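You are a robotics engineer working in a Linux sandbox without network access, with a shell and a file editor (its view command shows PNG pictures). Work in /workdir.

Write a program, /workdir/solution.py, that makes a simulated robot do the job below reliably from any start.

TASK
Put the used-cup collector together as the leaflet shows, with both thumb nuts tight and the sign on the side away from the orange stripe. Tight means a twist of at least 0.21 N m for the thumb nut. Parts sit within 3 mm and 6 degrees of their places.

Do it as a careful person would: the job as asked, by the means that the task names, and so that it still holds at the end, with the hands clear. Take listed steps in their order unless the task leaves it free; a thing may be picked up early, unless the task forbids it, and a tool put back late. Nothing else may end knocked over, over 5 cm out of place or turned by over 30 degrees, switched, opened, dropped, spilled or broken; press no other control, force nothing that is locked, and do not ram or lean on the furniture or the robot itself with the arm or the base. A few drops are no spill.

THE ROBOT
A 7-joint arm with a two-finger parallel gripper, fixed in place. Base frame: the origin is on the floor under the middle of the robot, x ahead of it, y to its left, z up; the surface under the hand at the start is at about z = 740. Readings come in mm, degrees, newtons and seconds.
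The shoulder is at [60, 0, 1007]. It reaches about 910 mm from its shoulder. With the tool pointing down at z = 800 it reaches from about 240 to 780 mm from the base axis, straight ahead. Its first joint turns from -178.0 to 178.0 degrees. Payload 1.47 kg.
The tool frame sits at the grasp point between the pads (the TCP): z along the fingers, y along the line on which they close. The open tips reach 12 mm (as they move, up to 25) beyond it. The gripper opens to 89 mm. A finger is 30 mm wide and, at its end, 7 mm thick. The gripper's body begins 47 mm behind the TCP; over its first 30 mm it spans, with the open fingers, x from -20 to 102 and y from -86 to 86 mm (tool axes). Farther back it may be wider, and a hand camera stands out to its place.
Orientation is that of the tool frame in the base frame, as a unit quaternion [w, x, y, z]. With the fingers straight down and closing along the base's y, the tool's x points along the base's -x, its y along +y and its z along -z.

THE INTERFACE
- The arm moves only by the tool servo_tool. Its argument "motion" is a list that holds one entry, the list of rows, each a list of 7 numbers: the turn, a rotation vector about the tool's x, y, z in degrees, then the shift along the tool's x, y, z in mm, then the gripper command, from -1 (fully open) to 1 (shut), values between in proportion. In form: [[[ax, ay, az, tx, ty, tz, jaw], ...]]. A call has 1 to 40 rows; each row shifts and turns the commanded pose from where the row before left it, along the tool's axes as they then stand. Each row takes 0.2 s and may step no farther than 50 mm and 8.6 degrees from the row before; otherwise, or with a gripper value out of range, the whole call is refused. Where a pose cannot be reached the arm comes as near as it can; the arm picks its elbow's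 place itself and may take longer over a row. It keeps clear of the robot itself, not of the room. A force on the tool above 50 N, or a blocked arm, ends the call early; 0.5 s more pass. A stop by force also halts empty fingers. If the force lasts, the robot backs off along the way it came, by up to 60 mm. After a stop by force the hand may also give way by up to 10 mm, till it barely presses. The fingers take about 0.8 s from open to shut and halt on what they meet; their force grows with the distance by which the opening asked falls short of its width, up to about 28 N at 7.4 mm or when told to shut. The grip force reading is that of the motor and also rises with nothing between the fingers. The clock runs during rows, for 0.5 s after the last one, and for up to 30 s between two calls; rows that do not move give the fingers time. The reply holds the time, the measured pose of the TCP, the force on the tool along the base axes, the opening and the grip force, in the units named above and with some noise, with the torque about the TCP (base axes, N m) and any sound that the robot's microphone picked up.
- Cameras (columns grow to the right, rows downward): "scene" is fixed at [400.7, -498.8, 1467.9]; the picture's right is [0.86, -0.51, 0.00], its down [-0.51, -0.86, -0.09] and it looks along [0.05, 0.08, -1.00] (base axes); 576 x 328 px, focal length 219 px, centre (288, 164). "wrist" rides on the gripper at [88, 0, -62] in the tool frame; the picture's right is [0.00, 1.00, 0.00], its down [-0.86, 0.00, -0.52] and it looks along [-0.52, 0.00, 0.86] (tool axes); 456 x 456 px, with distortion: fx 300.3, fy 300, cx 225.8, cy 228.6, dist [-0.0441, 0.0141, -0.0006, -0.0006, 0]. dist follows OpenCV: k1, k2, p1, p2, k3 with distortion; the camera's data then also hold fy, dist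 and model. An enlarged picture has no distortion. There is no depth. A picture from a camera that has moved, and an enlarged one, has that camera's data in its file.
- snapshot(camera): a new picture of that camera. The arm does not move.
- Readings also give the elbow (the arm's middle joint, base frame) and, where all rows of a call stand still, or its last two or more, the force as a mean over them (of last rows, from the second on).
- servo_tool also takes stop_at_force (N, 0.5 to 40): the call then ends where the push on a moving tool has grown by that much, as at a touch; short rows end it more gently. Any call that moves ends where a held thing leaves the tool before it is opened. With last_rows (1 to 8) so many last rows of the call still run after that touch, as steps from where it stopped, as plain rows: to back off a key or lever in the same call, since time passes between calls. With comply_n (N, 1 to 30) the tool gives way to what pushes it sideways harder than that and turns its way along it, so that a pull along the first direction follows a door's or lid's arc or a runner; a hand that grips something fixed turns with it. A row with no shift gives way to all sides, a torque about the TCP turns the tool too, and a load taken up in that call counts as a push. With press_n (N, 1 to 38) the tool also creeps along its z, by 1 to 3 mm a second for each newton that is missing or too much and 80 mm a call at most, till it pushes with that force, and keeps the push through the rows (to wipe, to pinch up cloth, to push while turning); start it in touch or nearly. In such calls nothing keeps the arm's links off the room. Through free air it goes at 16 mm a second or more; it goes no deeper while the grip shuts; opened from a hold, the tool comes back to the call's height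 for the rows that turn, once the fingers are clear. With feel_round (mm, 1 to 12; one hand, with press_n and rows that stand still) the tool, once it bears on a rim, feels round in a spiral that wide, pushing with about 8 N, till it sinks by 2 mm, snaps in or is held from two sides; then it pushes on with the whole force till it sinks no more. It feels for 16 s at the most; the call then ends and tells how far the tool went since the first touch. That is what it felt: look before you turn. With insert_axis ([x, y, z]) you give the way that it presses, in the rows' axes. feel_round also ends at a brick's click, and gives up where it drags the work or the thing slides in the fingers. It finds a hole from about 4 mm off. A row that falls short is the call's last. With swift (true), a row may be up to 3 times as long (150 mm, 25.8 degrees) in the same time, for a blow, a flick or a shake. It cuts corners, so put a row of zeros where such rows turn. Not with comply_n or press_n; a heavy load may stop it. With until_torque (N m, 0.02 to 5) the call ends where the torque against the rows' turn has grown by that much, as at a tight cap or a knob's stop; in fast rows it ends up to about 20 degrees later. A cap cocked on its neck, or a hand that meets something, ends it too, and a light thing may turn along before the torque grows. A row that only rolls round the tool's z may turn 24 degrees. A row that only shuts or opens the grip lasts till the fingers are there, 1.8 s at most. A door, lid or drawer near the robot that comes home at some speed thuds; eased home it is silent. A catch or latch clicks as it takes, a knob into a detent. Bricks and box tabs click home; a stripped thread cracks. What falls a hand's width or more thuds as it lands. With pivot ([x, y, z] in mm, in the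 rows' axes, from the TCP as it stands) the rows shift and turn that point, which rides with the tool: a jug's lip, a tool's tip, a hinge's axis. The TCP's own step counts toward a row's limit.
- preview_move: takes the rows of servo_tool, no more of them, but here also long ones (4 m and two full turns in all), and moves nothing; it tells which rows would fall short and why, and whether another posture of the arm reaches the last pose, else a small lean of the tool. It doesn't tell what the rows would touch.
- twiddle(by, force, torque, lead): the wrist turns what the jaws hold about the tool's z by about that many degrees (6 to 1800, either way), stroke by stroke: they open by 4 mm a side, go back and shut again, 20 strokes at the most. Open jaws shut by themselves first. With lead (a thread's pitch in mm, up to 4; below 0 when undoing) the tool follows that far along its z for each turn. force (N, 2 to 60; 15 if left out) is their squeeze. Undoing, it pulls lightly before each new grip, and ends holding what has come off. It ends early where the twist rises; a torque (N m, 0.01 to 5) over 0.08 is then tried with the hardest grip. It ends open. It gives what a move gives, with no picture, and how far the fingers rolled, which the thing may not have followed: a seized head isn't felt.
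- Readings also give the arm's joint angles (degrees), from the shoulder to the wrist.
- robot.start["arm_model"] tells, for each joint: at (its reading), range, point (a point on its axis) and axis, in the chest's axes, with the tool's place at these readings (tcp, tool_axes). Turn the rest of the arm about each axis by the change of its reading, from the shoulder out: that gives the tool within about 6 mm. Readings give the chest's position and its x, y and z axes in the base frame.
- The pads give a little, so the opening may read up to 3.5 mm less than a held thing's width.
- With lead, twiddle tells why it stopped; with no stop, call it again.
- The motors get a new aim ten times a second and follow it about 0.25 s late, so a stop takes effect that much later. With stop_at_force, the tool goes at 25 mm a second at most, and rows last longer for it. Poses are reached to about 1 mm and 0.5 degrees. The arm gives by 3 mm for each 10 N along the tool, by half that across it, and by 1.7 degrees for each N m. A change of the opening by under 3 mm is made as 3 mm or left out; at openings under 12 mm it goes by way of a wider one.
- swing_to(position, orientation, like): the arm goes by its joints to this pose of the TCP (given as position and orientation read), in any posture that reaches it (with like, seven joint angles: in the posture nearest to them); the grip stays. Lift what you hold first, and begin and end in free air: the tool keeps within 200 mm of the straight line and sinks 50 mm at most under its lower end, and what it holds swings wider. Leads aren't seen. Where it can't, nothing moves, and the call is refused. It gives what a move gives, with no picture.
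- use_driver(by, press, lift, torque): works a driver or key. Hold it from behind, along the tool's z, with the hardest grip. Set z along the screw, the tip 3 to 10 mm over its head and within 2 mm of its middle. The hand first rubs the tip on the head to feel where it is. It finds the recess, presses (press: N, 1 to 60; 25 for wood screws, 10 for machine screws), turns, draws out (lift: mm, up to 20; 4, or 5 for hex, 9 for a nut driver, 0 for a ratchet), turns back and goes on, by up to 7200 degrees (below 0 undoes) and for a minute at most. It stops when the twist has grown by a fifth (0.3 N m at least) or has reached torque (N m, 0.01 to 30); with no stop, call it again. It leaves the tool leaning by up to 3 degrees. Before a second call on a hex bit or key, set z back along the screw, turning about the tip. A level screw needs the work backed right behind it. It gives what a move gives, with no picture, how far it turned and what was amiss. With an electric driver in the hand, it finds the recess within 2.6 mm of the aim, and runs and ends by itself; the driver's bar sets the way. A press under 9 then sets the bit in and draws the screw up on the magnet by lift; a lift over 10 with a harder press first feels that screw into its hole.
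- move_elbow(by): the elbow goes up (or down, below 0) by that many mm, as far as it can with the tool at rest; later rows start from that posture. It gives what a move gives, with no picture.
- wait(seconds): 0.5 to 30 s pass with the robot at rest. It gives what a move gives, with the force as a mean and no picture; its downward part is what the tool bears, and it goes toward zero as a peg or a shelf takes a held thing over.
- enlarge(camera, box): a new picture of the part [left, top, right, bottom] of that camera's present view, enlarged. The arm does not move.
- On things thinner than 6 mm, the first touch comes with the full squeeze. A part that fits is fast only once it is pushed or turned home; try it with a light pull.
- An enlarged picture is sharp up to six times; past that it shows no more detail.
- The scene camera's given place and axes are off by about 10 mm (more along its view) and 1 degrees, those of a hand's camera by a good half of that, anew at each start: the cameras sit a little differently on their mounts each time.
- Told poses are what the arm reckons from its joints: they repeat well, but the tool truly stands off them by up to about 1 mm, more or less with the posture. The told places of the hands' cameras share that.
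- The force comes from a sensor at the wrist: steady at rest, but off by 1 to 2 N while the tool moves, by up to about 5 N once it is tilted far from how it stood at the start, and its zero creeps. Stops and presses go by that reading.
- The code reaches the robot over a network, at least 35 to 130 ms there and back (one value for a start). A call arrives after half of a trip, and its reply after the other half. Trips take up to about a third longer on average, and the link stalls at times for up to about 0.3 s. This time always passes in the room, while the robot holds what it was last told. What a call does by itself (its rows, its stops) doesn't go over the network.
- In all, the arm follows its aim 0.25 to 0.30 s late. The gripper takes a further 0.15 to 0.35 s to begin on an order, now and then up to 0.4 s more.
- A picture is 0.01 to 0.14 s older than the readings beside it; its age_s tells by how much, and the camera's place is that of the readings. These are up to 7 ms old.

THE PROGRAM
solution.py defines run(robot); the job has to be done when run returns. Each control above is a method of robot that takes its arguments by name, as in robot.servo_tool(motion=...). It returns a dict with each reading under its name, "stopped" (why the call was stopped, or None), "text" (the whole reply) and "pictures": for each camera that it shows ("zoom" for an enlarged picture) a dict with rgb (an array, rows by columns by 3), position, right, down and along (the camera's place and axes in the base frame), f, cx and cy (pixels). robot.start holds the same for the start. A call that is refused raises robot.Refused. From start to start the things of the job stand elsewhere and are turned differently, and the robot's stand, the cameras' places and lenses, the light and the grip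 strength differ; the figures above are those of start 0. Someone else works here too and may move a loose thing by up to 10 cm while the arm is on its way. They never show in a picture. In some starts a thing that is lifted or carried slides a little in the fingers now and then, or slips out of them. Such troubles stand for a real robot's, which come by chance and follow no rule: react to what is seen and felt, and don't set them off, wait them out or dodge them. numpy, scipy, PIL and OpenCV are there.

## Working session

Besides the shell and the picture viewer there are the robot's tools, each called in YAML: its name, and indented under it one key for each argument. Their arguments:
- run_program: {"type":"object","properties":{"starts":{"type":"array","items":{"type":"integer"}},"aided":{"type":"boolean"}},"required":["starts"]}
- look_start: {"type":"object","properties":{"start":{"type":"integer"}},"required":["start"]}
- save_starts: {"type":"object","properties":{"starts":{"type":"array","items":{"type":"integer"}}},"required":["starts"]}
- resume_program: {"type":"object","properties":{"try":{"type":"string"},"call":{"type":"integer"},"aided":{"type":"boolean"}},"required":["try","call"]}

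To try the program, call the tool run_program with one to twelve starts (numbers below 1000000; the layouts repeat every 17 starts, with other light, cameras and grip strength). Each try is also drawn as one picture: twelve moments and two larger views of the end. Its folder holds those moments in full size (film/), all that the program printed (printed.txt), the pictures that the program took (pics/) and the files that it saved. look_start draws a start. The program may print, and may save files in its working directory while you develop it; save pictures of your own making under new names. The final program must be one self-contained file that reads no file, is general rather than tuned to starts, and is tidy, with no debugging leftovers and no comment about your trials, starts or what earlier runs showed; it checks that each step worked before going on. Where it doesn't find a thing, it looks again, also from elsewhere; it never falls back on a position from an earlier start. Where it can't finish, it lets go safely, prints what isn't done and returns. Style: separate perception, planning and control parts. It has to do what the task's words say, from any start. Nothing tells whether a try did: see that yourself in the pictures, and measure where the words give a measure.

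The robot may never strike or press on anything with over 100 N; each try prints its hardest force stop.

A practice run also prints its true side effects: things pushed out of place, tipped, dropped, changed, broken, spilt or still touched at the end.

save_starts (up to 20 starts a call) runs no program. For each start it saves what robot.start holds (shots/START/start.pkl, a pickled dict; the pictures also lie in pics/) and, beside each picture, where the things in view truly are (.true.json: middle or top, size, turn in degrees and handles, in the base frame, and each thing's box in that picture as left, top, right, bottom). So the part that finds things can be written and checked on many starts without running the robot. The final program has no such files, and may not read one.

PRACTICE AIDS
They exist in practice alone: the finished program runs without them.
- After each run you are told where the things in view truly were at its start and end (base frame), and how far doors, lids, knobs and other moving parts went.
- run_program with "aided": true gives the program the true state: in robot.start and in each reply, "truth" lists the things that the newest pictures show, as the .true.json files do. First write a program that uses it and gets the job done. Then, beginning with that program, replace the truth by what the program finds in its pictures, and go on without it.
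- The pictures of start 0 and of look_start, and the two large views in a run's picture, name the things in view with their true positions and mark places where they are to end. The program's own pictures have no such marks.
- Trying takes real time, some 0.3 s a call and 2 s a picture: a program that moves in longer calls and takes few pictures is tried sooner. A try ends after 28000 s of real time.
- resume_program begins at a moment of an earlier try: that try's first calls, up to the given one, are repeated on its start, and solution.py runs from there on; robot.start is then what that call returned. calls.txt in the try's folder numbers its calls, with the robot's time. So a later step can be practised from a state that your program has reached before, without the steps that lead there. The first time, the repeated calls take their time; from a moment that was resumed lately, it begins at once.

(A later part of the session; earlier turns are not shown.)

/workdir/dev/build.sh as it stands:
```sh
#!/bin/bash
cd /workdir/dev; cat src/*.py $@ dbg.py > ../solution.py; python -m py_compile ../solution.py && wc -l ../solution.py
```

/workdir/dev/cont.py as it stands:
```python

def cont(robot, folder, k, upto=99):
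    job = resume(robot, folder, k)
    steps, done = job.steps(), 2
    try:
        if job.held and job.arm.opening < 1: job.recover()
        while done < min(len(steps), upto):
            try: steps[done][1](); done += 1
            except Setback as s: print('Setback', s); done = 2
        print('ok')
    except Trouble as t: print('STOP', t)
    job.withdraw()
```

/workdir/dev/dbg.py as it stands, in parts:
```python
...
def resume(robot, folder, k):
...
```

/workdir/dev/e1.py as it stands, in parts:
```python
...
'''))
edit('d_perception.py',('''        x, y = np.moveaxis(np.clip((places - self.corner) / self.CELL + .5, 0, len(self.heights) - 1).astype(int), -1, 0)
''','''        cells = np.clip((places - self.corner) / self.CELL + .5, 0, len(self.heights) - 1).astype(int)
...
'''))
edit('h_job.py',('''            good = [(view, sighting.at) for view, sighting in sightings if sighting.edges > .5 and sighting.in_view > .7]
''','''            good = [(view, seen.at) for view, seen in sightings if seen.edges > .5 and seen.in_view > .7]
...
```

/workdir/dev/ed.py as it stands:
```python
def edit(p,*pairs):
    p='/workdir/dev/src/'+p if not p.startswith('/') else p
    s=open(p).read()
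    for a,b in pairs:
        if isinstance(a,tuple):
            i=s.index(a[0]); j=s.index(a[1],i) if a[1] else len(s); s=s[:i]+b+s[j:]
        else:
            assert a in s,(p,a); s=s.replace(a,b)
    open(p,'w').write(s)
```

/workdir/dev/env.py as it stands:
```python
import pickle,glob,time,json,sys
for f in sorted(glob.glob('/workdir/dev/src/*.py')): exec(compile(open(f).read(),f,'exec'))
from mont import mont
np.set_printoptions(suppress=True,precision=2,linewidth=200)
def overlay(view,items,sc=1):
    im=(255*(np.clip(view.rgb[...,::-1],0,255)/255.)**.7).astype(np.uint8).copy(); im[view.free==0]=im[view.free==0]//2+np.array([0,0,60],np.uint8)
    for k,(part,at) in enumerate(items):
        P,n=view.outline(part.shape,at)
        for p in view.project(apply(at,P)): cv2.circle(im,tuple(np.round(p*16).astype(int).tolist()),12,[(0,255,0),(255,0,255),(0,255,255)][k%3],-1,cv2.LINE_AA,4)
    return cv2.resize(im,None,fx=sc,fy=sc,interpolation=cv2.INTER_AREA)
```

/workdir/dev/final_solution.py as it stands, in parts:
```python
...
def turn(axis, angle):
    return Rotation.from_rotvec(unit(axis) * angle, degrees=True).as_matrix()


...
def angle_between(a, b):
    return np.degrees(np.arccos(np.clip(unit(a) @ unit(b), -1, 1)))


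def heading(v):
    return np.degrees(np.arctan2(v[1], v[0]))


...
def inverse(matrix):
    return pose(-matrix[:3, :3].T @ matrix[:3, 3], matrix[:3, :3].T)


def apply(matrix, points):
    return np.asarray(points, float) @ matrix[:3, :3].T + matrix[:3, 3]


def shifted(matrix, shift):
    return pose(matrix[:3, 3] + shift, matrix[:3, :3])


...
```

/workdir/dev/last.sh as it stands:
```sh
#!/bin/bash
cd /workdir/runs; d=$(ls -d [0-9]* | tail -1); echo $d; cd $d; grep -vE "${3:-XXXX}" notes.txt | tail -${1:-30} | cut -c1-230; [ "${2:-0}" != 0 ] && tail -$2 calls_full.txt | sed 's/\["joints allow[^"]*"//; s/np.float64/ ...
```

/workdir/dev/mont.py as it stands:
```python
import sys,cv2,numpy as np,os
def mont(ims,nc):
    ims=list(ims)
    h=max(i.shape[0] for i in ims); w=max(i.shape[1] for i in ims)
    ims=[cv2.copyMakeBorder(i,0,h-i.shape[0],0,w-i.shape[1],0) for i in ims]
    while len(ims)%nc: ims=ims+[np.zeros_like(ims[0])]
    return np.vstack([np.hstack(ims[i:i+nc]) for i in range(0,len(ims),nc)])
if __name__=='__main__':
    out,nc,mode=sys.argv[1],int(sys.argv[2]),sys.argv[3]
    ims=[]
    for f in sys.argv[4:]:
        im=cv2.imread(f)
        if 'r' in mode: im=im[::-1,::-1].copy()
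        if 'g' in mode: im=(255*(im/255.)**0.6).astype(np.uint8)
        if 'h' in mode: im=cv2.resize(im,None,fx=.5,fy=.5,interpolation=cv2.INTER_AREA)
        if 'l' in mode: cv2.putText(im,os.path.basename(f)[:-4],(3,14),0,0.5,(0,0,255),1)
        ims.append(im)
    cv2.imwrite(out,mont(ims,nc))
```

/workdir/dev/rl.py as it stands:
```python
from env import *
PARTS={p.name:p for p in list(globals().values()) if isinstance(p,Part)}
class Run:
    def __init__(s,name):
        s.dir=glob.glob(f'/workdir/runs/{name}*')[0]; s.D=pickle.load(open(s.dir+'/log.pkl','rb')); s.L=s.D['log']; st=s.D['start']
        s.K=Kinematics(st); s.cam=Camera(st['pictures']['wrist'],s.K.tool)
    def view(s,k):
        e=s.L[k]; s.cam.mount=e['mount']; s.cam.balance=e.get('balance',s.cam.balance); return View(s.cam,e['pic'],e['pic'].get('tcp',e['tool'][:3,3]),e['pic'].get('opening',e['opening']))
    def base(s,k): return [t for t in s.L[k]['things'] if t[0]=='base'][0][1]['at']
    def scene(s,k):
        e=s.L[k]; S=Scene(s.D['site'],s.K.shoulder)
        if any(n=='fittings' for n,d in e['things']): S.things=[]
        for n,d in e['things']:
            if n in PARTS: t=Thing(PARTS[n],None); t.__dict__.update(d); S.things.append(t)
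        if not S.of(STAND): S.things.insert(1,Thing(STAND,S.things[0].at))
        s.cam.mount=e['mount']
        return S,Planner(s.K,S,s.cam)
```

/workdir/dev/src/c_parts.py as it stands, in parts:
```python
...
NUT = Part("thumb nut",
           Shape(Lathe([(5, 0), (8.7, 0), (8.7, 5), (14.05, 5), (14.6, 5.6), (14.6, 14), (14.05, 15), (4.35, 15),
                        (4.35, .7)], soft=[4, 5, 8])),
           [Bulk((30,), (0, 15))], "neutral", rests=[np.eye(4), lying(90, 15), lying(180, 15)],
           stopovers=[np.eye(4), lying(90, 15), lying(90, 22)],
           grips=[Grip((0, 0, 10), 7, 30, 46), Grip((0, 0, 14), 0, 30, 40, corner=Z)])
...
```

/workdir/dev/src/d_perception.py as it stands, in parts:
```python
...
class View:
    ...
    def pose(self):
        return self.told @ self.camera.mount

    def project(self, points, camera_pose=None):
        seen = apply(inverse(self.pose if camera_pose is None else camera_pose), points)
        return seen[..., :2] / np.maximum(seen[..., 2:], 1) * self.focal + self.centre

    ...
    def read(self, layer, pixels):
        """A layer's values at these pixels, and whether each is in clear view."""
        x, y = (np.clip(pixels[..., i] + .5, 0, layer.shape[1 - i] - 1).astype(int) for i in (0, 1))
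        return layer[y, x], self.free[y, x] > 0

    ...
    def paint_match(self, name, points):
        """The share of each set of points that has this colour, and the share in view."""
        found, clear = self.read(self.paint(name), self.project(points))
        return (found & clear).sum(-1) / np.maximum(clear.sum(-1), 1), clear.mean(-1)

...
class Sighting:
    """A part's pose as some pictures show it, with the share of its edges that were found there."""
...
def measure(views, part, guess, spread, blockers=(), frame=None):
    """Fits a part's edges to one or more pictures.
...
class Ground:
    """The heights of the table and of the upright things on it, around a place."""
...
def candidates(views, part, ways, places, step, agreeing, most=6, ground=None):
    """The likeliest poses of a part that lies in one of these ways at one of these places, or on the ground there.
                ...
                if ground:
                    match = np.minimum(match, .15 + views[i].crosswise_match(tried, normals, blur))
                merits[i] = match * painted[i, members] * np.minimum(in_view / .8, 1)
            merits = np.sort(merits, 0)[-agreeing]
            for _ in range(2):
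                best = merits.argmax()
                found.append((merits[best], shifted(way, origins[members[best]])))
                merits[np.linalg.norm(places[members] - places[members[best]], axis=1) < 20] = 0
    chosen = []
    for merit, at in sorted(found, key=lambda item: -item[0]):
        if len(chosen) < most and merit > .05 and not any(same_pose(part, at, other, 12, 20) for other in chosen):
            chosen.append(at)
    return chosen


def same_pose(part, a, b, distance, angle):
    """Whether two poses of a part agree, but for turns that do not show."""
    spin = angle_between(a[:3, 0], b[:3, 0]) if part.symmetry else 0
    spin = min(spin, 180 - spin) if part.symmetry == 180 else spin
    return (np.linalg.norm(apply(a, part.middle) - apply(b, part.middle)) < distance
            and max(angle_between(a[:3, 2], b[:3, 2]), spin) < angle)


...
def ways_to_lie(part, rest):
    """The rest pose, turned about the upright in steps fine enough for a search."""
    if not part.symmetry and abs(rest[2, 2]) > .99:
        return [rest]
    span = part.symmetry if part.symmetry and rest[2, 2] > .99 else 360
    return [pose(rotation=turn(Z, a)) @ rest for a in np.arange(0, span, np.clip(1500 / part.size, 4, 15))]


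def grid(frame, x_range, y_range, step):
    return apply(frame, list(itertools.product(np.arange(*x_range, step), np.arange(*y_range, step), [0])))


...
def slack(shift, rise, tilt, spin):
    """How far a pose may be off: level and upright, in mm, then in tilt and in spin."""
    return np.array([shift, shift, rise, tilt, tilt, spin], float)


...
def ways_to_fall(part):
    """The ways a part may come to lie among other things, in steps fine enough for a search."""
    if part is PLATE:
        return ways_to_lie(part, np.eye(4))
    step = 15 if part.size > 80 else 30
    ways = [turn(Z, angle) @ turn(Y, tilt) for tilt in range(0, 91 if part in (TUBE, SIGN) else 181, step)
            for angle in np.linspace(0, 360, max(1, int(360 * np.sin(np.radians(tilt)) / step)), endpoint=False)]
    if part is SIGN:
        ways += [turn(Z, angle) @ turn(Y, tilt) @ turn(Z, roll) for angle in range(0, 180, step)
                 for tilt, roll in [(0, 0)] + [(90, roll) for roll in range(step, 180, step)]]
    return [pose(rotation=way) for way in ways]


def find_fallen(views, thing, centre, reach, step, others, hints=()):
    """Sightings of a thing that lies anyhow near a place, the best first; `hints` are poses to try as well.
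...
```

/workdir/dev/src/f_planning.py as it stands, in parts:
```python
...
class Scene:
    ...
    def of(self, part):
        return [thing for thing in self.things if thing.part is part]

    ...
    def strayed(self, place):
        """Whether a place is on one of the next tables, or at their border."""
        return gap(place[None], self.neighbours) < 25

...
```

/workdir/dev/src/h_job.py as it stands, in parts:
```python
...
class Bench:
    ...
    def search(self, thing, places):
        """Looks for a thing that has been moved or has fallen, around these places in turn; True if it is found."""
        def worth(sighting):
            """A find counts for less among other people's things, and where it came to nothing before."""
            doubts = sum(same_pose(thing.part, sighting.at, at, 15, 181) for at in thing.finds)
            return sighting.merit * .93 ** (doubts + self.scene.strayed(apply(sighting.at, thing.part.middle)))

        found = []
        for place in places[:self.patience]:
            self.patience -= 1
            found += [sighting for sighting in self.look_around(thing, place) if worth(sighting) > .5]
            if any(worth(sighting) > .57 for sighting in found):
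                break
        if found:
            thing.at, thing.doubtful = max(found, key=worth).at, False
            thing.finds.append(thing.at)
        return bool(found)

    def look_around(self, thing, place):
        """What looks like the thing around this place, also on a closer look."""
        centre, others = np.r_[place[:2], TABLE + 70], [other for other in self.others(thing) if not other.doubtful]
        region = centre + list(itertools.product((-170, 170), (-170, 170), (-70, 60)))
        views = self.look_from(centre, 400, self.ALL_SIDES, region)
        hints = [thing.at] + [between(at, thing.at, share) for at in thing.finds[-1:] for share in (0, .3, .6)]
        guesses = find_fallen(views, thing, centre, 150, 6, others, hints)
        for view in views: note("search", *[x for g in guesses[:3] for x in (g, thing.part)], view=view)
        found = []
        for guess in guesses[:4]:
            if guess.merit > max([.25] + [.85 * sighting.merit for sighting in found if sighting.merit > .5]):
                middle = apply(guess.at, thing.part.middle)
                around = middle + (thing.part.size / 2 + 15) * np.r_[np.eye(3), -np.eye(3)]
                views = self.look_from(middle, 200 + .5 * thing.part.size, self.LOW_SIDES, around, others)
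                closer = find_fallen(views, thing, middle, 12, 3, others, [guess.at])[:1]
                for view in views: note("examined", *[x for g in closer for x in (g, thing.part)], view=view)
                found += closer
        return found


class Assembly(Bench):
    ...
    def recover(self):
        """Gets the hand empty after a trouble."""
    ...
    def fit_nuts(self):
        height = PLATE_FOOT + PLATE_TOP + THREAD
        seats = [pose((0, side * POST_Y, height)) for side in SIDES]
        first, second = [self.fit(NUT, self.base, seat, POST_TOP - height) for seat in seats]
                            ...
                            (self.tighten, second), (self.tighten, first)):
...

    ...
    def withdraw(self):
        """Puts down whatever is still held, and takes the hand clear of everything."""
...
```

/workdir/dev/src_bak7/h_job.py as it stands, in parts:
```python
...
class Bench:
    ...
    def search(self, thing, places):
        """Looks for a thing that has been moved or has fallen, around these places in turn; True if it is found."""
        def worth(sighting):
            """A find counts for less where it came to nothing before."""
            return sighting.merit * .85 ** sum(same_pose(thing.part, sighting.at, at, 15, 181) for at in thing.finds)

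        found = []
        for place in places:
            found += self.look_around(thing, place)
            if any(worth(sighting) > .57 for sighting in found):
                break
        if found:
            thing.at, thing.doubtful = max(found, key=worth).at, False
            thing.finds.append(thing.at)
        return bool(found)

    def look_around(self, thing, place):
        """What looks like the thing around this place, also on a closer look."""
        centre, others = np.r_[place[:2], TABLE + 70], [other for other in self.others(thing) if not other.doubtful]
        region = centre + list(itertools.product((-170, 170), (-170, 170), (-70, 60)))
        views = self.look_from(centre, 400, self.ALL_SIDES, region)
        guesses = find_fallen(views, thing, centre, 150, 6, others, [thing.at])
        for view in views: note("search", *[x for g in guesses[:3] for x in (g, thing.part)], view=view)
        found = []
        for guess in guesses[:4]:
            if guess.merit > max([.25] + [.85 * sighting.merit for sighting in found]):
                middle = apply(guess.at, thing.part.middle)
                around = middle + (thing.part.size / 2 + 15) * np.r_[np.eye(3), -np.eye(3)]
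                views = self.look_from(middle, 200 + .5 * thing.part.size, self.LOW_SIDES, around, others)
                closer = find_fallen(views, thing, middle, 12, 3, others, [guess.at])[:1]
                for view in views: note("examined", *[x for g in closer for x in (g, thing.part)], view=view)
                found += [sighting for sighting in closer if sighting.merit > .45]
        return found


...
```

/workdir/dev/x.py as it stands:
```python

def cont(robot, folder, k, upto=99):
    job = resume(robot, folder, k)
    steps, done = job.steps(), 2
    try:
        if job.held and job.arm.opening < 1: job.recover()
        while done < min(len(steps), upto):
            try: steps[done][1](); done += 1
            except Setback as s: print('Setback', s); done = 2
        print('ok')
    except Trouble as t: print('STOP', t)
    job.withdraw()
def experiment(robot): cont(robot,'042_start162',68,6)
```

resume_program:
  try: "042_start162"
  call: 235

```text
start 162: the program ran to its end; ended at 5515 s after 2185 calls; force stops 0; side effects: none; picture: runs/044_start162/film.png
truly, at the start (base frame, mm): drain bottle middle [236.0, -576.0, 800.0], turned -133.0 degrees; top plate middle [377.0, -226.0, 757.0], turned -133.0 degrees; cup tube middle [598.0, -6.0, 805.0], turned -134.0 degrees; cup tube middle [726.0, -193.0, 805.0], turned 65.0 degrees; drain funnel middle [327.0, -670.0, 775.0], turned -44.0 degrees; strainer middle [215.0, -424.0, 752.0], turned -149.0 degrees; cup sign middle [128.0, -531.0, 795.0], turned -135.0 degrees; thumb nut middle [162.0, -323.0, 747.0], turned -36.0 degrees; thumb nut middle [134.0, -399.0, 747.0], turned -50.0 degrees; cup collector base middle [431.0, -361.0, 824.0], turned -135.0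 degrees; cup collector leaflet middle [561.0, -491.0, 973.0], turned -135.0 degrees
truly, at the end (base frame, mm): drain bottle middle [432.0, -361.0, 814.0], turned -164.0 degrees; top plate middle [431.0, -361.0, 895.0], turned -135.0 degrees; cup tube middle [489.0, -303.0, 819.0], turned -29.0 degrees; cup tube middle [374.0, -418.0, 819.0], turned -175.0 degrees; drain funnel middle [327.0, -670.0, 775.0], turned -44.0 degrees; strainer middle [218.0, -416.0, 752.0], turned -145.0 degrees; cup sign middle [128.0, -531.0, 795.0], turned -135.0 degrees; thumb nut middle [852.0, 60.0, 754.0], turned -165.0 degrees; thumb nut middle [327.0, -465.0, 905.0], turned 11.0 degrees; cup collector leaflet middle [561.0, -491.0, 973.0], turned -135.0 degrees; cup collector base middle [431.0, -361.0, 824.0], turned -135.0 degrees
truly, parts that move: brown tea-break box left inner wall turns from 90 (shut) to 0 (open) degrees: 0 at the start, 0 to 0 on the way, 0 at the end; brown tea-break box left back ear turns from 90 (shut) to 0 (open) degrees: 0 at the start, 0 to 0 on the way, 0 at the end; brown tea-break box left lid wing turns from 90 (shut) to 0 (open) degrees: 0 at the start, 0 to 0 on the way, 0 at the end; brown tea-break box left wall top turns from 90 (shut) to 0 (open) degrees: 0 at the start, 0 to 0 on the way, 0 at the end; brown tea-break box left outer wall turns from 90 (shut) to 0 (open) degrees: -0 at the start, -0 to -0 on the way, -0 at the end; brown tea-break box lid turns from 90 (shut) to 0 (open) degrees: -0 at the start, -0 to -0 on the way, -0 at the end; brown tea-break box back wall turns from 90 (shut) to 0 (open) degrees: -0 at the start, -0 to -0 on the way, -0 at the end; brown tea-break box left front ear turns from 90 (shut) to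 0 (open) degrees: -0 at the start, -0 to -0 on the way, -0 at the end
Trying again: the thumb nut is nowhere to be seen.
Trying again: the thumb nut is nowhere to be seen.
Trying again: the fingers missed the thumb nut.
Trying again: the thumb nut is nowhere to be seen.
Trying again: the thumb nut is nowhere to be seen.
Trying again: the thumb nut is nowhere to be seen.
STOP the thumb nut is nowhere to be seen
real 4304 s, cpu 2034 s
```

```bash
cd /workdir/runs/044_start162; grep -E "TROUBLE|before grasp|grip|met|stopover|pushed" notes.txt | cut -c1-170 | head -20; grep -E "examined" notes.txt | awk '{split($5,a,"m"); if (a[2]>0.42) print}' | cut -c1-120 | head -20; echo; grep -E "search" notes.txt | grep -E " (58|59|60)[0-9]\.[0-9] " | cut -c1-220 | head
```

```text
116/720 TROUBLE: the thumb nut is nowhere to be seen
227/1176 TROUBLE: the thumb nut is nowhere to be seen
329/1600 before grasp: thumb nut m0.35 e0.35 v1.00 at[ -98.5 -193.9   12.6] tilt61.2 [  17.12    0.     19.89   -0.   -120.     -0.  ]
330/1603 grip: 0.00
331/1605 TROUBLE: the fingers missed the thumb nut
448/2096 TROUBLE: the thumb nut is nowhere to be seen
521/2405 TROUBLE: the thumb nut is nowhere to be seen
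523/2410 TROUBLE: the thumb nut is nowhere to be seen
525/2415 TROUBLE: the thumb nut is nowhere to be seen
23/340 examined: thumb nut m0.45 e0.45 v1.00 at[-103.   532.2   18.1] tilt167.9
80/581 examined: thumb nut m0.45 e0.45 v1.00 at[-102.6  532.6   18.3] tilt168.6
140/825 examined: thumb nut m0.44 e0.44 v1.00 at[-103.7  531.9   17.8] tilt164.4
184/1011 examined: thumb nut m0.46 e0.46 v1.00 at[-101.9  531.6   16.1] tilt173.5
271/1363 examined: thumb nut m0.52 e0.52 v1.00 at[ -96.2 -196.7   10.8] tilt61.2
298/1478 examined: thumb nut m0.45 e0.45 v1.00 at[-102.1  531.3   16.3] tilt173.1
370/1781 examined: thumb nut m0.50 e0.51 v1.00 at[ -99.9 -188.6    9.9] tilt60.7
395/1888 examined: thumb nut m0.44 e0.44 v1.00 at[-97.8 531.3  18.2] tilt168.7
429/2029 examined: thumb nut m0.44 e0.44 v1.00 at[-102.9  532.    18.4] tilt167.9

86/612 search: thumb nut m0.51 e0.51 v1.00 at[ -0.9 601.4   6.3] tilt36.8 m0.49 e0.49 v1.00 at[  8.8 546.3  15.5] tilt178.0 m0.38 e0.39 v1.00 at[ 16.2 540.4  10.1] tilt32.5
432/2046 search: thumb nut m0.55 e0.57 v1.00 at[ 10.5 545.9  16.7] tilt173.2 m0.52 e0.52 v1.00 at[ -4.8 601.9   8.6] tilt38.9 m0.41 e0.45 v1.00 at[  4.6 584.   10.6] tilt58.0
```

```bash
cd /workdir/runs/044_start162; sed -n '/^86\//,/^99\//p' notes.txt | cut -c1-200; sed -n '/^432\//,/^445\//p' notes.txt | cut -c1-200; python ../../dev/mont.py /tmp/m.png 4 x n086.png n087.png n090.png n091.png n092.png n271.png n272.png n023.png
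```

```text
86/612 search: thumb nut m0.51 e0.51 v1.00 at[ -0.9 601.4   6.3] tilt36.8 m0.49 e0.49 v1.00 at[  8.8 546.3  15.5] tilt178.0 m0.38 e0.39 v1.00 at[ 16.2 540.4  10.1] tilt32.5
90/624 examined: thumb nut m0.28 e0.28 v1.00 at[ -2.4 601.1   9.3] tilt35.1
93/636 examined: thumb nut m0.28 e0.28 v1.00 at[  5.4 552.4  14.6] tilt91.0
96/648 examined: thumb nut m0.30 e0.31 v1.00 at[ 10.6 544.6  19. ] tilt142.7
99/665 search: thumb nut m0.63 e0.63 v1.00 at[-151.7 -475.     3.8] tilt25.9 m0.55 e0.55 v1.00 at[-148.1 -540.5    0.1] tilt9.6 m0.00 e0.00 v0.00 at[-107.   142.2    0.5] tilt0.2
432/2046 search: thumb nut m0.55 e0.57 v1.00 at[ 10.5 545.9  16.7] tilt173.2 m0.52 e0.52 v1.00 at[ -4.8 601.9   8.6] tilt38.9 m0.41 e0.45 v1.00 at[  4.6 584.   10.6] tilt58.0
436/2058 examined: thumb nut m0.32 e0.32 v1.00 at[ 30.9 545.2  13.9] tilt89.9
439/2071 examined: thumb nut m0.33 e0.33 v1.00 at[ -6.8 611.9  15.8] tilt90.7
442/2084 examined: thumb nut m0.28 e0.28 v1.00 at[ -4.9 597.2   2.4] tilt4.0
445/2096 examined: thumb nut m0.26 e0.26 v1.00 at[  3.8 598.6  11.4] tilt60.7
```

View /tmp/m.png

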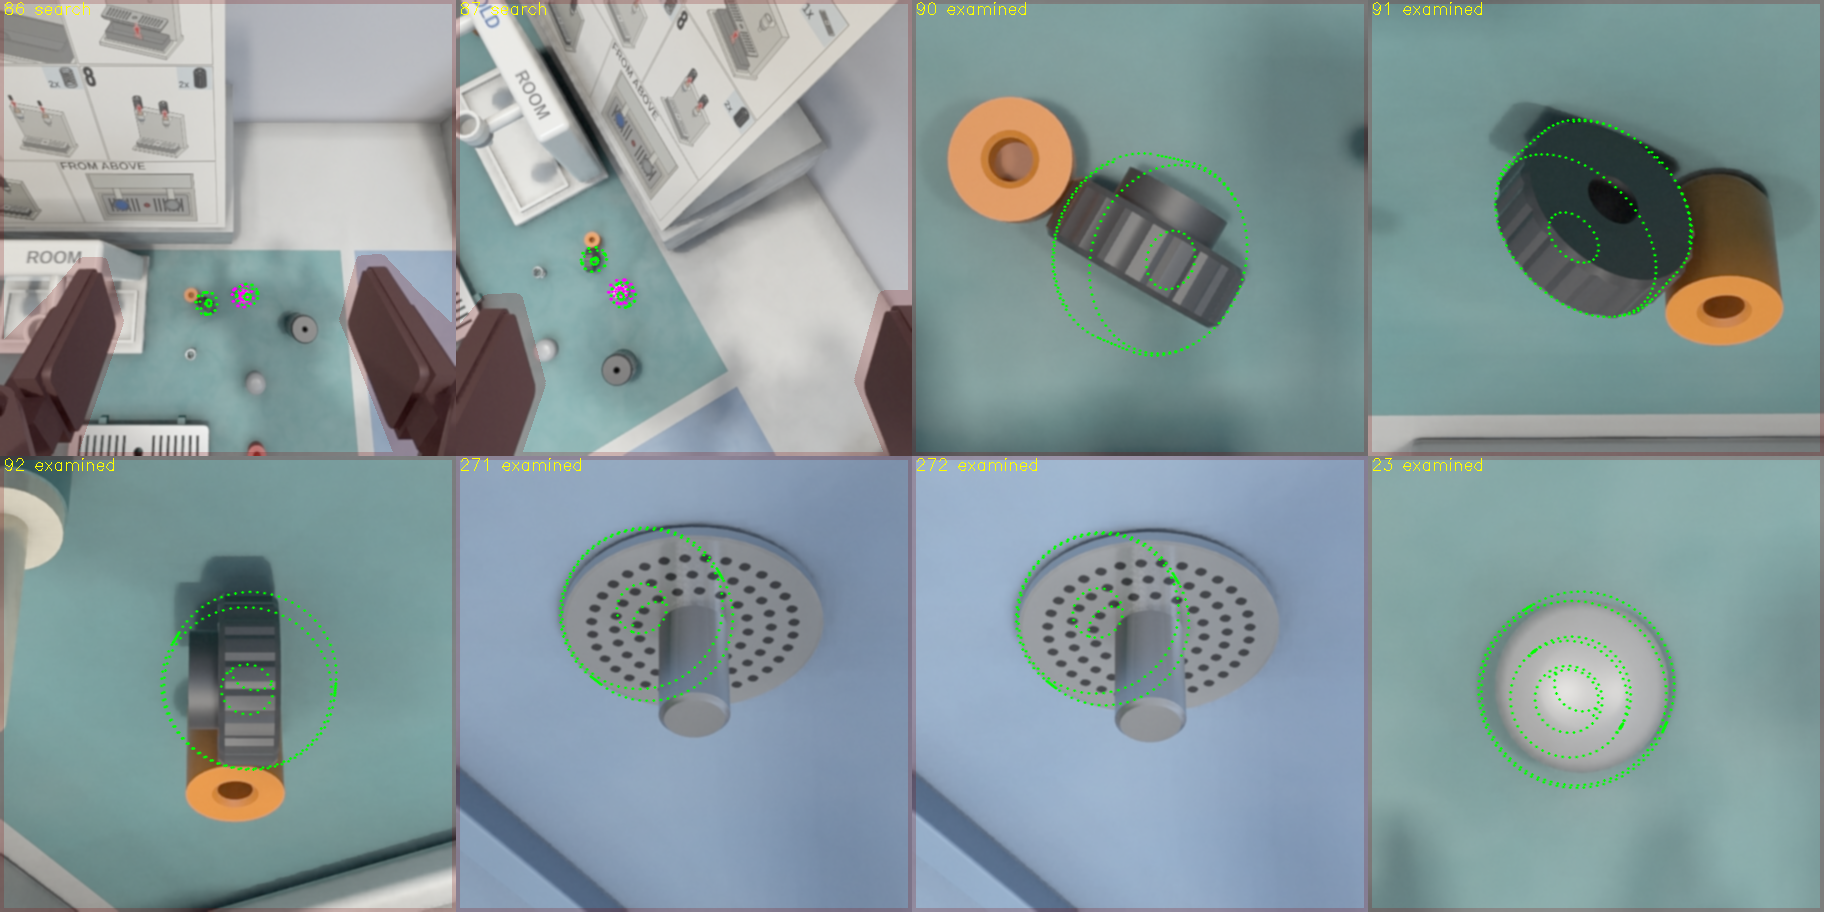

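```bash
cd /workdir/dev; cat > t45.py <<'E'
from rl import *
R=Run('044_start162'); S,P=R.scene(90); th=[t for t in S.of(NUT) if t.loose][0]; others=[t for t in S.things if not t.doubtful]
mid=np.array([852.,60,754.5])
for ks in ([90,91,92],[86,87,88,89]):
    V=[R.view(k) for k in ks]
    if len(ks)==3:
        best=max((measure(V,NUT,shifted(w,mid-apply(w,NUT.middle)),slack(3,2,7,7)) for w in [pose(rotation=turn(Z,a)@turn(Y,90)) for a in range(0,360,20)]),key=lambda s:s.edges)
    s=Sighting(V,NUT,best.at,[])
    print('m%.2f e%.2f c%.2f'%(s.merit,s.edges,s.crosswise),apply(inverse(S.site)@s.at,NUT.middle),[round(float(v.paint_match('neutral',apply(s.at,NUT.flecks))[0]),2) for v in V])
    for v in V:
        c=v.read(v.rgb,v.project(apply(s.at,NUT.flecks)))[0]; print('   ',np.percentile(c,[20,50,80],axis=0).round().tolist(),np.median(v.rgb.reshape(-1,3),0).round())
    G=find_fallen(V,th,mid+[3,-3,0],12 if len(ks)==3 else 150,3 if len(ks)==3 else 6,others)
    print([('%.2f'%g.merit,apply(inverse(S.site)@g.at,NUT.middle).round().tolist(),round(angle_between(g.at[:3,2],Z))) for g in G[:4]])
E
python t45.py
```

```text
m0.71 e0.71 c0.52 [  0.68 596.56  15.68] [0.97, 0.4, 0.72]
    [[35.0, 35.0, 36.0], [44.0, 44.0, 46.0], [64.0, 65.0, 66.0]] [71. 98. 94.]
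    [[11.0, 18.0, 18.0], [11.0, 19.0, 19.0], [26.0, 31.0, 33.0]] [ 69. 104. 101.]
    [[19.0, 25.0, 27.0], [34.0, 36.0, 38.0], [76.0, 76.0, 77.0]] [ 72. 107. 105.]
[('0.25', [-1.0, 599.0, 15.0], 57), ('0.08', [-3.0, 599.0, 4.0], 173)]
m0.60 e0.60 c0.59 [  0.68 596.56  15.68] [0.93, 0.93, 0.82, 0.53]
    [[31.0, 35.0, 35.0], [37.0, 40.0, 41.0], [42.0, 46.0, 48.0]] [124. 134. 133.]
    [[37.0, 37.0, 37.0], [52.0, 54.0, 56.0], [72.0, 74.0, 75.0]] [124. 137. 137.]
    [[25.0, 31.0, 32.0], [38.0, 40.0, 43.0], [56.0, 57.0, 59.0]] [ 91. 120. 120.]
    [[14.0, 22.0, 22.0], [25.0, 31.0, 33.0], [48.0, 49.0, 51.0]] [101. 126. 125.]
[('0.61', [-98.0, 534.0, 10.0], 162), ('0.53', [-162.0, 641.0, 12.0], 32), ('0.43', [-32.0, 464.0, 10.0], 21), ('0.43', [-37.0, 472.0, 22.0], 49)]
```

```bash
cd /workdir/dev; python - <<'E'
from ed import edit
edit('d_perception.py',
('''    return [pose(rotation=way) for way in ways]
''','''    resting = [way[:3, :3] for rest in part.rests if step > 15 for way in ways_to_lie(part, rest)]
    return [pose(rotation=way) for way in ways + resting]
'''))
E
cat >> t45.py <<'E'
    ways=ways_to_fall(NUT); st=3 if len(ks)==3 else 6; rc=12 if st==3 else 150
    C=candidates(V,NUT,ways,grid(pose((mid+[3,-3,0])*[1,1,0]),(-rc,rc+1),(-rc,rc+1),st),st,2,200,Ground(mid,others))
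    print(len(C),[(i,round(np.linalg.norm(apply(c,NUT.middle)-apply(best.at,NUT.middle)),1),round(angle_between(c[:3,2],best.at[:3,2]))) for i,c in enumerate(C) if np.linalg.norm(apply(c,NUT.middle)-mid)<10][:10], angle_between(best.at[:3,2],Z),heading(best.at[:3,2]))
E
python t45.py | grep -v "^    " | sed 's/np.float64//g'
```

```text
m0.71 e0.71 c0.52 [  0.68 596.56  15.68] [0.97, 0.4, 0.72]
[('0.72', [1.0, 597.0, 16.0], 90), ('0.08', [-3.0, 599.0, 4.0], 173)]
25 [(0, (0.8), 45), (1, (6.9), 77), (2, (0.8), 0), (3, (1.2), 103), (4, (5.9), 180), (5, (3.5), 75), (6, (4.2), 132), (7, (4.2), 65), (8, (3.4), 67), (9, (1.7), 97)] 90.09054353241189 104.65891464726852
m0.60 e0.60 c0.59 [  0.68 596.56  15.68] [0.93, 0.93, 0.82, 0.53]
[('0.61', [-98.0, 534.0, 10.0], 162), ('0.53', [-162.0, 641.0, 12.0], 32), ('0.43', [-32.0, 464.0, 10.0], 21), ('0.43', [-37.0, 472.0, 22.0], 49)]
200 [(37, (4.2), 120), (42, (4.4), 65), (55, (4.0), 132), (59, (4.2), 97), (63, (4.2), 97), (67, (9.0), 90), (72, (4.2), 101), (84, (4.0), 150), (89, (9.0), 90), (98, (4.2), 67)] 90.09054353241189 104.65891464726852
```

```bash
cd /workdir/dev; python - <<'E'
from ed import edit
edit('d_perception.py',
('''    chosen = []
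    for merit, at in sorted(found, key=lambda item: -item[0]):
        if len(chosen) < most and merit > .05 and not any(same_pose(part, at, other, 12, 20) for other in chosen):
            chosen.append(at)
    return chosen
''','''    chosen, per_place = [], 4 if len(places) > 200 else most  # one look-alike must not crowd out the rest
    for merit, at in sorted(found, key=lambda item: -item[0]):
        if len(chosen) < most and merit > .05:
            there = [other for other in chosen if same_pose(part, at, other, 12, 181)]
            if len(there) < per_place and not any(same_pose(part, at, other, 12, 20) for other in there):
                chosen.append(at)
    return chosen
'''))
edit('h_job.py',
('''            found += [sighting for sighting in self.look_around(thing, place) if worth(sighting) > .5]
''','''            found += self.look_around(thing, place)
'''),
("found += closer","found += [sighting for sighting in closer if sighting.merit > .55]"),
("for sighting in found if sighting.merit > .5])","for sighting in found])"),
("sighting.merit * .93 ** (doubts + self.scene.strayed(apply(sighting.at, thing.part.middle)))","sighting.merit * .9 ** (doubts + self.scene.strayed(apply(sighting.at, thing.part.middle)))"))
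E
python t45.py | grep -v "^    " | sed 's/np.float64//g' | cut -c1-200
cat cont.py > x.py; cat >> x.py <<'E'
def experiment(robot):
    job = resume(robot, '042_start162', 68); job.recover(); job.patience = 12
    th = [t for t in job.scene.of(NUT) if t.loose][0]; th.at = pose(apply(job.scene.site, (20, 570, 0)))
    try: job.fit_nuts(); print('ok')
    except Trouble as t: print('STOP', t)
    job.withdraw()
E
./build.sh x.py
```

```text
m0.71 e0.71 c0.52 [  0.68 596.56  15.68] [0.97, 0.4, 0.72]
[('0.72', [1.0, 597.0, 16.0], 90), ('0.08', [-3.0, 599.0, 4.0], 173)]
25 [(0, (0.8), 45), (1, (6.9), 77), (2, (0.8), 0), (3, (1.2), 103), (4, (5.9), 180), (5, (3.5), 75), (6, (4.2), 132), (7, (4.2), 65), (8, (3.4), 67), (9, (1.7), 97)] 90.09054353241189 104.658914647268
m0.60 e0.60 c0.59 [  0.68 596.56  15.68] [0.93, 0.93, 0.82, 0.53]
[('0.60', [-162.0, 622.0, 13.0], 33), ('0.53', [-162.0, 641.0, 12.0], 32), ('0.48', [13.0, 548.0, 11.0], 150), ('0.45', [1.0, 725.0, 11.0], 156)]
200 [(20, (4.2), 120), (22, (4.4), 65), (25, (4.0), 132), (27, (4.2), 97)] 90.09054353241189 104.65891464726852
2196 ../solution.py
```

resume_program:
  try: "042_start162"
  call: 235

```text
start 162: the program ran to its end; ended at 1836 s after 574 calls; force stops 0; side effects: none; picture: runs/045_start162/film.png
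truly, at the start (base frame, mm): drain bottle middle [236.0, -576.0, 800.0], turned -133.0 degrees; top plate middle [377.0, -226.0, 757.0], turned -133.0 degrees; cup tube middle [598.0, -6.0, 805.0], turned -134.0 degrees; cup tube middle [726.0, -193.0, 805.0], turned 65.0 degrees; drain funnel middle [327.0, -670.0, 775.0], turned -44.0 degrees; strainer middle [215.0, -424.0, 752.0], turned -149.0 degrees; cup sign middle [128.0, -531.0, 795.0], turned -135.0 degrees; thumb nut middle [162.0, -323.0, 747.0], turned -36.0 degrees; thumb nut middle [134.0, -399.0, 747.0], turned -50.0 degrees; cup collector base middle [431.0, -361.0, 824.0], turned -135.0 degrees; cup collector leaflet middle [561.0, -491.0, 973.0], turned -135.0 degrees
truly, at the end (base frame, mm): drain bottle middle [432.0, -361.0, 814.0], turned -164.0 degrees; top plate middle [431.0, -361.0, 895.0], turned -135.0 degrees; cup tube middle [489.0, -303.0, 819.0], turned -29.0 degrees; cup tube middle [374.0, -418.0, 819.0], turned -175.0 degrees; drain funnel middle [327.0, -670.0, 775.0], turned -44.0 degrees; strainer middle [215.0, -424.0, 752.0], turned -149.0 degrees; cup sign middle [128.0, -531.0, 795.0], turned -135.0 degrees; thumb nut middle [852.0, 60.0, 754.0], turned -165.0 degrees; thumb nut middle [327.0, -465.0, 905.0], turned 11.0 degrees; cup collector leaflet middle [561.0, -491.0, 973.0], turned -135.0 degrees; cup collector base middle [431.0, -361.0, 824.0], turned -135.0 degrees
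truly, parts that move: brown tea-break box left inner wall turns from 90 (shut) to 0 (open) degrees: 0 at the start, 0 to 0 on the way, 0 at the end; brown tea-break box left wall top turns from 90 (shut) to 0 (open) degrees: 0 at the start, 0 to 0 on the way, 0 at the end; brown tea-break box left lid wing turns from 90 (shut) to 0 (open) degrees: 0 at the start, 0 to 0 on the way, 0 at the end
Trying again: there is no way to take the thumb nut.
Trying again: there is no way to take the thumb nut.
Trying again: there is no way to take the thumb nut.
Trying again: the thumb nut is nowhere to be seen.
Trying again: the thumb nut is nowhere to be seen.
Trying again: the thumb nut is nowhere to be seen.
STOP the thumb nut is nowhere to be seen
real 1309 s, cpu 706 s
```

```bash
cd /workdir/dev; grep -E "examined" ../runs/045_start162/notes.txt | awk '{split($5,a,"m"); if (a[2]>0.5) print}' | cut -c1-120 | head -5; ./build.sh; python final.py
```

```text
110/703 examined: thumb nut m0.73 e0.73 v1.00 at[  5.4 591.3  16.2] tilt89.8
122/749 examined: thumb nut m0.74 e0.74 v1.00 at[  5.2 591.3  15.8] tilt89.7
131/783 examined: thumb nut m0.72 e0.72 v1.00 at[  5.3 591.3  15.9] tilt89.9
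2178 ../solution.py
2071 lines; long: []
unused: ['_', '__init__', 'run']
edges {'eye'}
[] []
```

run_program:
  starts: [164,165,166,167,168,169]

```text
start 164: the program ran to its end; ended at 1199 s after 543 calls; force stops 0; side effects: none; picture: runs/046_start164/film.png
truly, at the start (base frame, mm): drain bottle middle [212.0, -519.0, 800.0], turned -139.0 degrees; top plate middle [243.0, -244.0, 761.0], turned -132.0 degrees; cup tube middle [437.0, -82.0, 805.0], turned 145.0 degrees; cup tube middle [645.0, -130.0, 805.0], turned 137.0 degrees; drain funnel middle [116.0, -561.0, 775.0], turned -32.0 degrees; strainer middle [181.0, -674.0, 752.0], turned -154.0 degrees; cup sign middle [57.0, -531.0, 795.0], turned -135.0 degrees; thumb nut middle [162.0, -481.0, 747.0], turned 57.0 degrees; thumb nut middle [28.0, -500.0, 747.0], turned -95.0 degrees; cup collector leaflet middle [490.0, -491.0, 973.0], turned -135.0 degrees; cup collector base middle [361.0, -361.0, 824.0], turned -135.0 degrees
truly, at the end (base frame, mm): top plate middle [360.0, -360.0, 895.0], turned -135.0 degrees; cup tube middle [302.0, -418.0, 819.0], turned -83.0 degrees; cup tube middle [418.0, -302.0, 819.0], turned 93.0 degrees; drain funnel middle [360.0, -360.0, 903.0], turned 147.0 degrees; strainer middle [361.0, -360.0, 939.0], turned -49.0 degrees; cup sign middle [393.0, -393.0, 945.0], turned 45.0 degrees; thumb nut middle [256.0, -464.0, 897.0], turned 143.0 degrees; thumb nut middle [464.0, -256.0, 897.0], turned 107.0 degrees; cup collector leaflet middle [490.0, -491.0, 973.0], turned -135.0 degrees; cup collector base middle [360.0, -360.0, 824.0], turned -135.0 degrees
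truly, parts that move: brown tea-break box left inner wall turns from 90 (shut) to 0 (open) degrees: 0 at the start, 0 to 0 on the way, 0 at the end
Trying again: the drain funnel is not where it was.
Trying again: the fingers met something on the way to the drain funnel.
The collector is put together.
real 1449 s, cpu 187 s

start 165: the program ran to its end; ended at 1371 s after 623 calls; force stops 0; side effects: none; picture: runs/046_start165/film.png
truly, at the start (base frame, mm): drain bottle middle [495.0, -273.0, 800.0], turned -6.0 degrees; top plate middle [269.0, -12.0, 760.0], turned -91.0 degrees; cup tube middle [351.0, 252.0, 805.0], turned 170.0 degrees; cup tube middle [498.0, 317.0, 805.0], turned 59.0 degrees; drain funnel middle [454.0, -332.0, 760.0], turned 110.0 degrees; strainer middle [345.0, -241.0, 752.0], turned -108.0 degrees; cup sign middle [367.0, -385.0, 795.0], turned -90.0 degrees; thumb nut middle [246.0, -379.0, 747.0], turned 42.0 degrees; thumb nut middle [585.0, -378.0, 747.0], turned 82.0 degrees; green tea pack middle [310.0, -560.0, 749.0], turned -86.0 degrees; cup collector base middle [460.0, -50.0, 824.0], turned -90.0 degrees; cup collector leaflet middle [644.0, -50.0, 973.0], turned -90.0 degrees
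truly, at the end (base frame, mm): top plate middle [461.0, -49.0, 895.0], turned -90.0 degrees; cup tube middle [460.0, -131.0, 819.0], turned 94.0 degrees; cup tube middle [461.0, 32.0, 819.0], turned -120.0 degrees; drain funnel middle [461.0, -50.0, 903.0], turned 58.0 degrees; strainer middle [461.0, -50.0, 939.0], turned -93.0 degrees; cup sign middle [507.0, -49.0, 945.0], turned -90.0 degrees; thumb nut middle [460.0, 97.0, 897.0], turned -129.0 degrees; thumb nut middle [460.0, -197.0, 897.0], turned 65.0 degrees; cup collector leaflet middle [644.0, -50.0, 973.0], turned -90.0 degrees; cup collector base middle [460.0, -50.0, 824.0], turned -90.0 degrees
truly, parts that move: brown tea-break box left inner wall turns from 90 (shut) to 0 (open) degrees: 0 at the start, 0 to 0 on the way, 0 at the end
Trying again: the arm was stopped on its way (stopped in row 3: the held thing left the tool; the commanded pose is now the measured one).
Trying again: the arm was stopped on its way (the held thing left the tool; the commanded pose is now the measured one).
The collector is put together.
real 1690 s, cpu 263 s

start 166: the program ran to its end; ended at 989 s after 449 calls; force stops 0; side effects: none; picture: runs/046_start166/film.png
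truly, at the start (base frame, mm): drain bottle middle [244.0, -627.0, 800.0], turned 120.0 degrees; top plate middle [279.0, -350.0, 761.0], turned -135.0 degrees; cup tube middle [571.0, -87.0, 805.0], turned 170.0 degrees; cup tube middle [600.0, -268.0, 805.0], turned 100.0 degrees; drain funnel middle [256.0, -765.0, 775.0], turned -28.0 degrees; strainer middle [178.0, -574.0, 752.0], turned -104.0 degrees; cup sign middle [93.0, -637.0, 795.0], turned -135.0 degrees; thumb nut middle [97.0, -486.0, 747.0], turned 118.0 degrees; thumb nut middle [149.0, -664.0, 747.0], turned -146.0 degrees; green tea pack middle [-71.0, -721.0, 749.0], turned -131.0 degrees; brown tea-break box left inner wall middle [-243.0, -727.0, 741.0], turned to 0.0 degrees (shut 90.0, open 0.0); brown tea-break box left wall top middle [-267.0, -751.0, 741.0], turned to 0.0 degrees (shut 90.0, open 0.0)
truly, at the end (base frame, mm): top plate middle [395.0, -466.0, 895.0], turned -135.0 degrees; cup tube middle [454.0, -408.0, 819.0], turned -68.0 degrees; cup tube middle [338.0, -524.0, 819.0], turned -140.0 degrees; drain funnel middle [396.0, -466.0, 903.0], turned -89.0 degrees; strainer middle [396.0, -466.0, 939.0], turned 1.0 degrees; cup sign middle [427.0, -499.0, 945.0], turned 45.0 degrees; thumb nut middle [500.0, -363.0, 897.0], turned 166.0 degrees; thumb nut middle [291.0, -570.0, 897.0], turned 89.0 degrees; cup collector leaflet middle [524.0, -597.0, 973.0], turned -136.0 degrees; cup collector base middle [396.0, -467.0, 824.0], turned -135.0 degrees
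truly, parts that move: brown tea-break box left inner wall turns from 90 (shut) to 0 (open) degrees: 0 at the start, 0 to 0 on the way, 0 at the end; brown tea-break box left wall top turns from 90 (shut) to 0 (open) degrees: 0 at the start, 0 to 0 on the way, 0 at the end; brown tea-break box left lid wing turns from 90 (shut) to 0 (open) degrees: 0 at the start, 0 to 0 on the way, 0 at the end; brown tea-break box left back ear turns from 90 (shut) to 0 (open) degrees: 0 at the start, 0 to 0 on the way, 0 at the end; brown tea-break box left outer wall turns from 90 (shut) to 0 (open) degrees: -0 at the start, -0 to -0 on the way, -0 at the end
The collector is put together.
real 1303 s, cpu 128 s

start 167: the program ran to its end; ended at 1186 s after 559 calls; force stops 0; side effects: none; picture: runs/046_start167/film.png
truly, at the start (base frame, mm): drain bottle middle [222.0, -612.0, 800.0], turned -27.0 degrees; top plate middle [279.0, -350.0, 761.0], turned -135.0 degrees; cup tube middle [509.0, -143.0, 805.0], turned 15.0 degrees; cup tube middle [676.0, -342.0, 805.0], turned -135.0 degrees; drain funnel middle [208.0, -743.0, 775.0], turned -75.0 degrees; strainer middle [163.0, -566.0, 752.0], turned -135.0 degrees; cup sign middle [93.0, -637.0, 795.0], turned -135.0 degrees; thumb nut middle [108.0, -473.0, 747.0], turned 138.0 degrees; thumb nut middle [63.0, -594.0, 747.0], turned -72.0 degrees; green tea pack middle [-71.0, -721.0, 749.0], turned -131.0 degrees
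truly, at the end (base frame, mm): drain bottle middle [395.0, -467.0, 814.0], turned -72.0 degrees; top plate middle [395.0, -466.0, 895.0], turned -135.0 degrees; cup tube middle [453.0, -409.0, 819.0], turned -45.0 degrees; cup tube middle [337.0, -525.0, 819.0], turned 120.0 degrees; drain funnel middle [396.0, -467.0, 903.0], turned -178.0 degrees; strainer middle [396.0, -467.0, 939.0], turned -120.0 degrees; cup sign middle [426.0, -497.0, 945.0], turned 45.0 degrees; thumb nut middle [292.0, -570.0, 897.0], turned -19.0 degrees; thumb nut middle [500.0, -363.0, 897.0], turned 179.0 degrees; cup collector leaflet middle [531.0, -591.0, 973.0], turned -135.0 degrees; cup collector base middle [396.0, -467.0, 824.0], turned -135.0 degrees
truly, parts that move: brown tea-break box left inner wall turns from 90 (shut) to 0 (open) degrees: 0 at the start, 0 to 0 on the way, 0 at the end
Trying again: the thumb nut is not where it was.
Trying again: the arm was stopped on its way (the held thing left the tool; the commanded pose is now the measured one).
The collector is put together.
real 1505 s, cpu 196 s

start 168: the program ran to its end; ended at 960 s after 438 calls; force stops 0; side effects: none; picture: runs/046_start168/film.png
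truly, at the start (base frame, mm): drain bottle middle [128.0, -605.0, 800.0], turned -10.0 degrees; top plate middle [216.0, -357.0, 761.0], turned -139.0 degrees; cup tube middle [430.0, -205.0, 805.0], turned 5.0 degrees; cup tube middle [600.0, -300.0, 805.0], turned 131.0 degrees; drain funnel middle [179.0, -715.0, 775.0], turned 48.0 degrees; strainer middle [70.0, -670.0, 752.0], turned 166.0 degrees; cup sign middle [22.0, -637.0, 795.0], turned -135.0 degrees; thumb nut middle [48.0, -568.0, 747.0], turned -94.0 degrees; thumb nut middle [-12.0, -545.0, 747.0], turned -129.0 degrees
truly, at the end (base frame, mm): top plate middle [325.0, -467.0, 895.0], turned -135.0 degrees; cup tube middle [267.0, -525.0, 819.0], turned 50.0 degrees; cup tube middle [383.0, -409.0, 819.0], turned 42.0 degrees; drain funnel middle [325.0, -467.0, 903.0], turned 18.0 degrees; strainer middle [325.0, -467.0, 939.0], turned -156.0 degrees; cup sign middle [358.0, -499.0, 945.0], turned 45.0 degrees; thumb nut middle [221.0, -571.0, 897.0], turned -55.0 degrees; thumb nut middle [429.0, -363.0, 897.0], turned -145.0 degrees; cup collector leaflet middle [455.0, -597.0, 973.0], turned -135.0 degrees; cup collector base middle [325.0, -467.0, 824.0], turned -135.0 degrees
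truly, parts that move: brown tea-break box left inner wall turns from 90 (shut) to 0 (open) degrees: 0 at the start, 0 to 0 on the way, 0 at the end; brown tea-break box left wall top turns from 90 (shut) to 0 (open) degrees: 0 at the start, 0 to 0 on the way, 0 at the end; brown tea-break box left outer wall turns from 90 (shut) to 0 (open) degrees: -0 at the start, -0 to -0 on the way, -0 at the end; brown tea-break box left back ear turns from 90 (shut) to 0 (open) degrees: 0 at the start, 0 to 0 on the way, 0 at the end
The collector is put together.
real 1181 s, cpu 144 s

start 169: the program ran to its end; ended at 1032 s after 465 calls; force stops 0; side effects: none; picture: runs/046_start169/film.png
truly, at the start (base frame, mm): drain bottle middle [233.0, -586.0, 800.0], turned -26.0 degrees; top plate middle [315.0, -315.0, 761.0], turned -135.0 degrees; cup tube middle [557.0, -57.0, 805.0], turned 65.0 degrees; cup tube middle [588.0, -217.0, 805.0], turned 42.0 degrees; drain funnel middle [51.0, -597.0, 775.0], turned -177.0 degrees; strainer middle [233.0, -704.0, 752.0], turned 123.0 degrees; cup sign middle [128.0, -602.0, 795.0], turned -135.0 degrees; thumb nut middle [151.0, -514.0, 747.0], turned -141.0 degrees; thumb nut middle [112.0, -454.0, 747.0], turned -17.0 degrees; green tea pack middle [-36.0, -686.0, 749.0], turned -131.0 degrees; brown tea-break box left inner wall middle [-208.0, -692.0, 741.0], turned to 0.0 degrees (shut 90.0, open 0.0)
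truly, at the end (base frame, mm): top plate middle [431.0, -431.0, 895.0], turned -135.0 degrees; cup tube middle [489.0, -373.0, 819.0], turned 95.0 degrees; cup tube middle [374.0, -489.0, 819.0], turned 162.0 degrees; drain funnel middle [431.0, -432.0, 903.0], turned -28.0 degrees; strainer middle [432.0, -432.0, 939.0], turned -162.0 degrees; cup sign middle [464.0, -464.0, 945.0], turned 45.0 degrees; thumb nut middle [327.0, -535.0, 897.0], turned 89.0 degrees; thumb nut middle [535.0, -327.0, 897.0], turned 86.0 degrees; cup collector leaflet middle [564.0, -554.0, 973.0], turned -135.0 degrees; cup collector base middle [431.0, -431.0, 824.0], turned -135.0 degrees
truly, parts that move: brown tea-break box left inner wall turns from 90 (shut) to 0 (open) degrees: 0 at the start, 0 to 0 on the way, 0 at the end; brown tea-break box left wall top turns from 90 (shut) to 0 (open) degrees: 0 at the start, 0 to 0 on the way, 0 at the end; brown tea-break box left outer wall turns from 90 (shut) to 0 (open) degrees: -0 at the start, -0 to -0 on the way, -0 at the end; brown tea-break box left back ear turns from 90 (shut) to 0 (open) degrees: 0 at the start, 0 to 0 on the way, 0 at the end; brown tea-break box left front ear turns from 90 (shut) to 0 (open) degrees: -0 at the start, -0 to -0 on the way, -0 at the end
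The collector is put together.
real 1358 s, cpu 128 s
```

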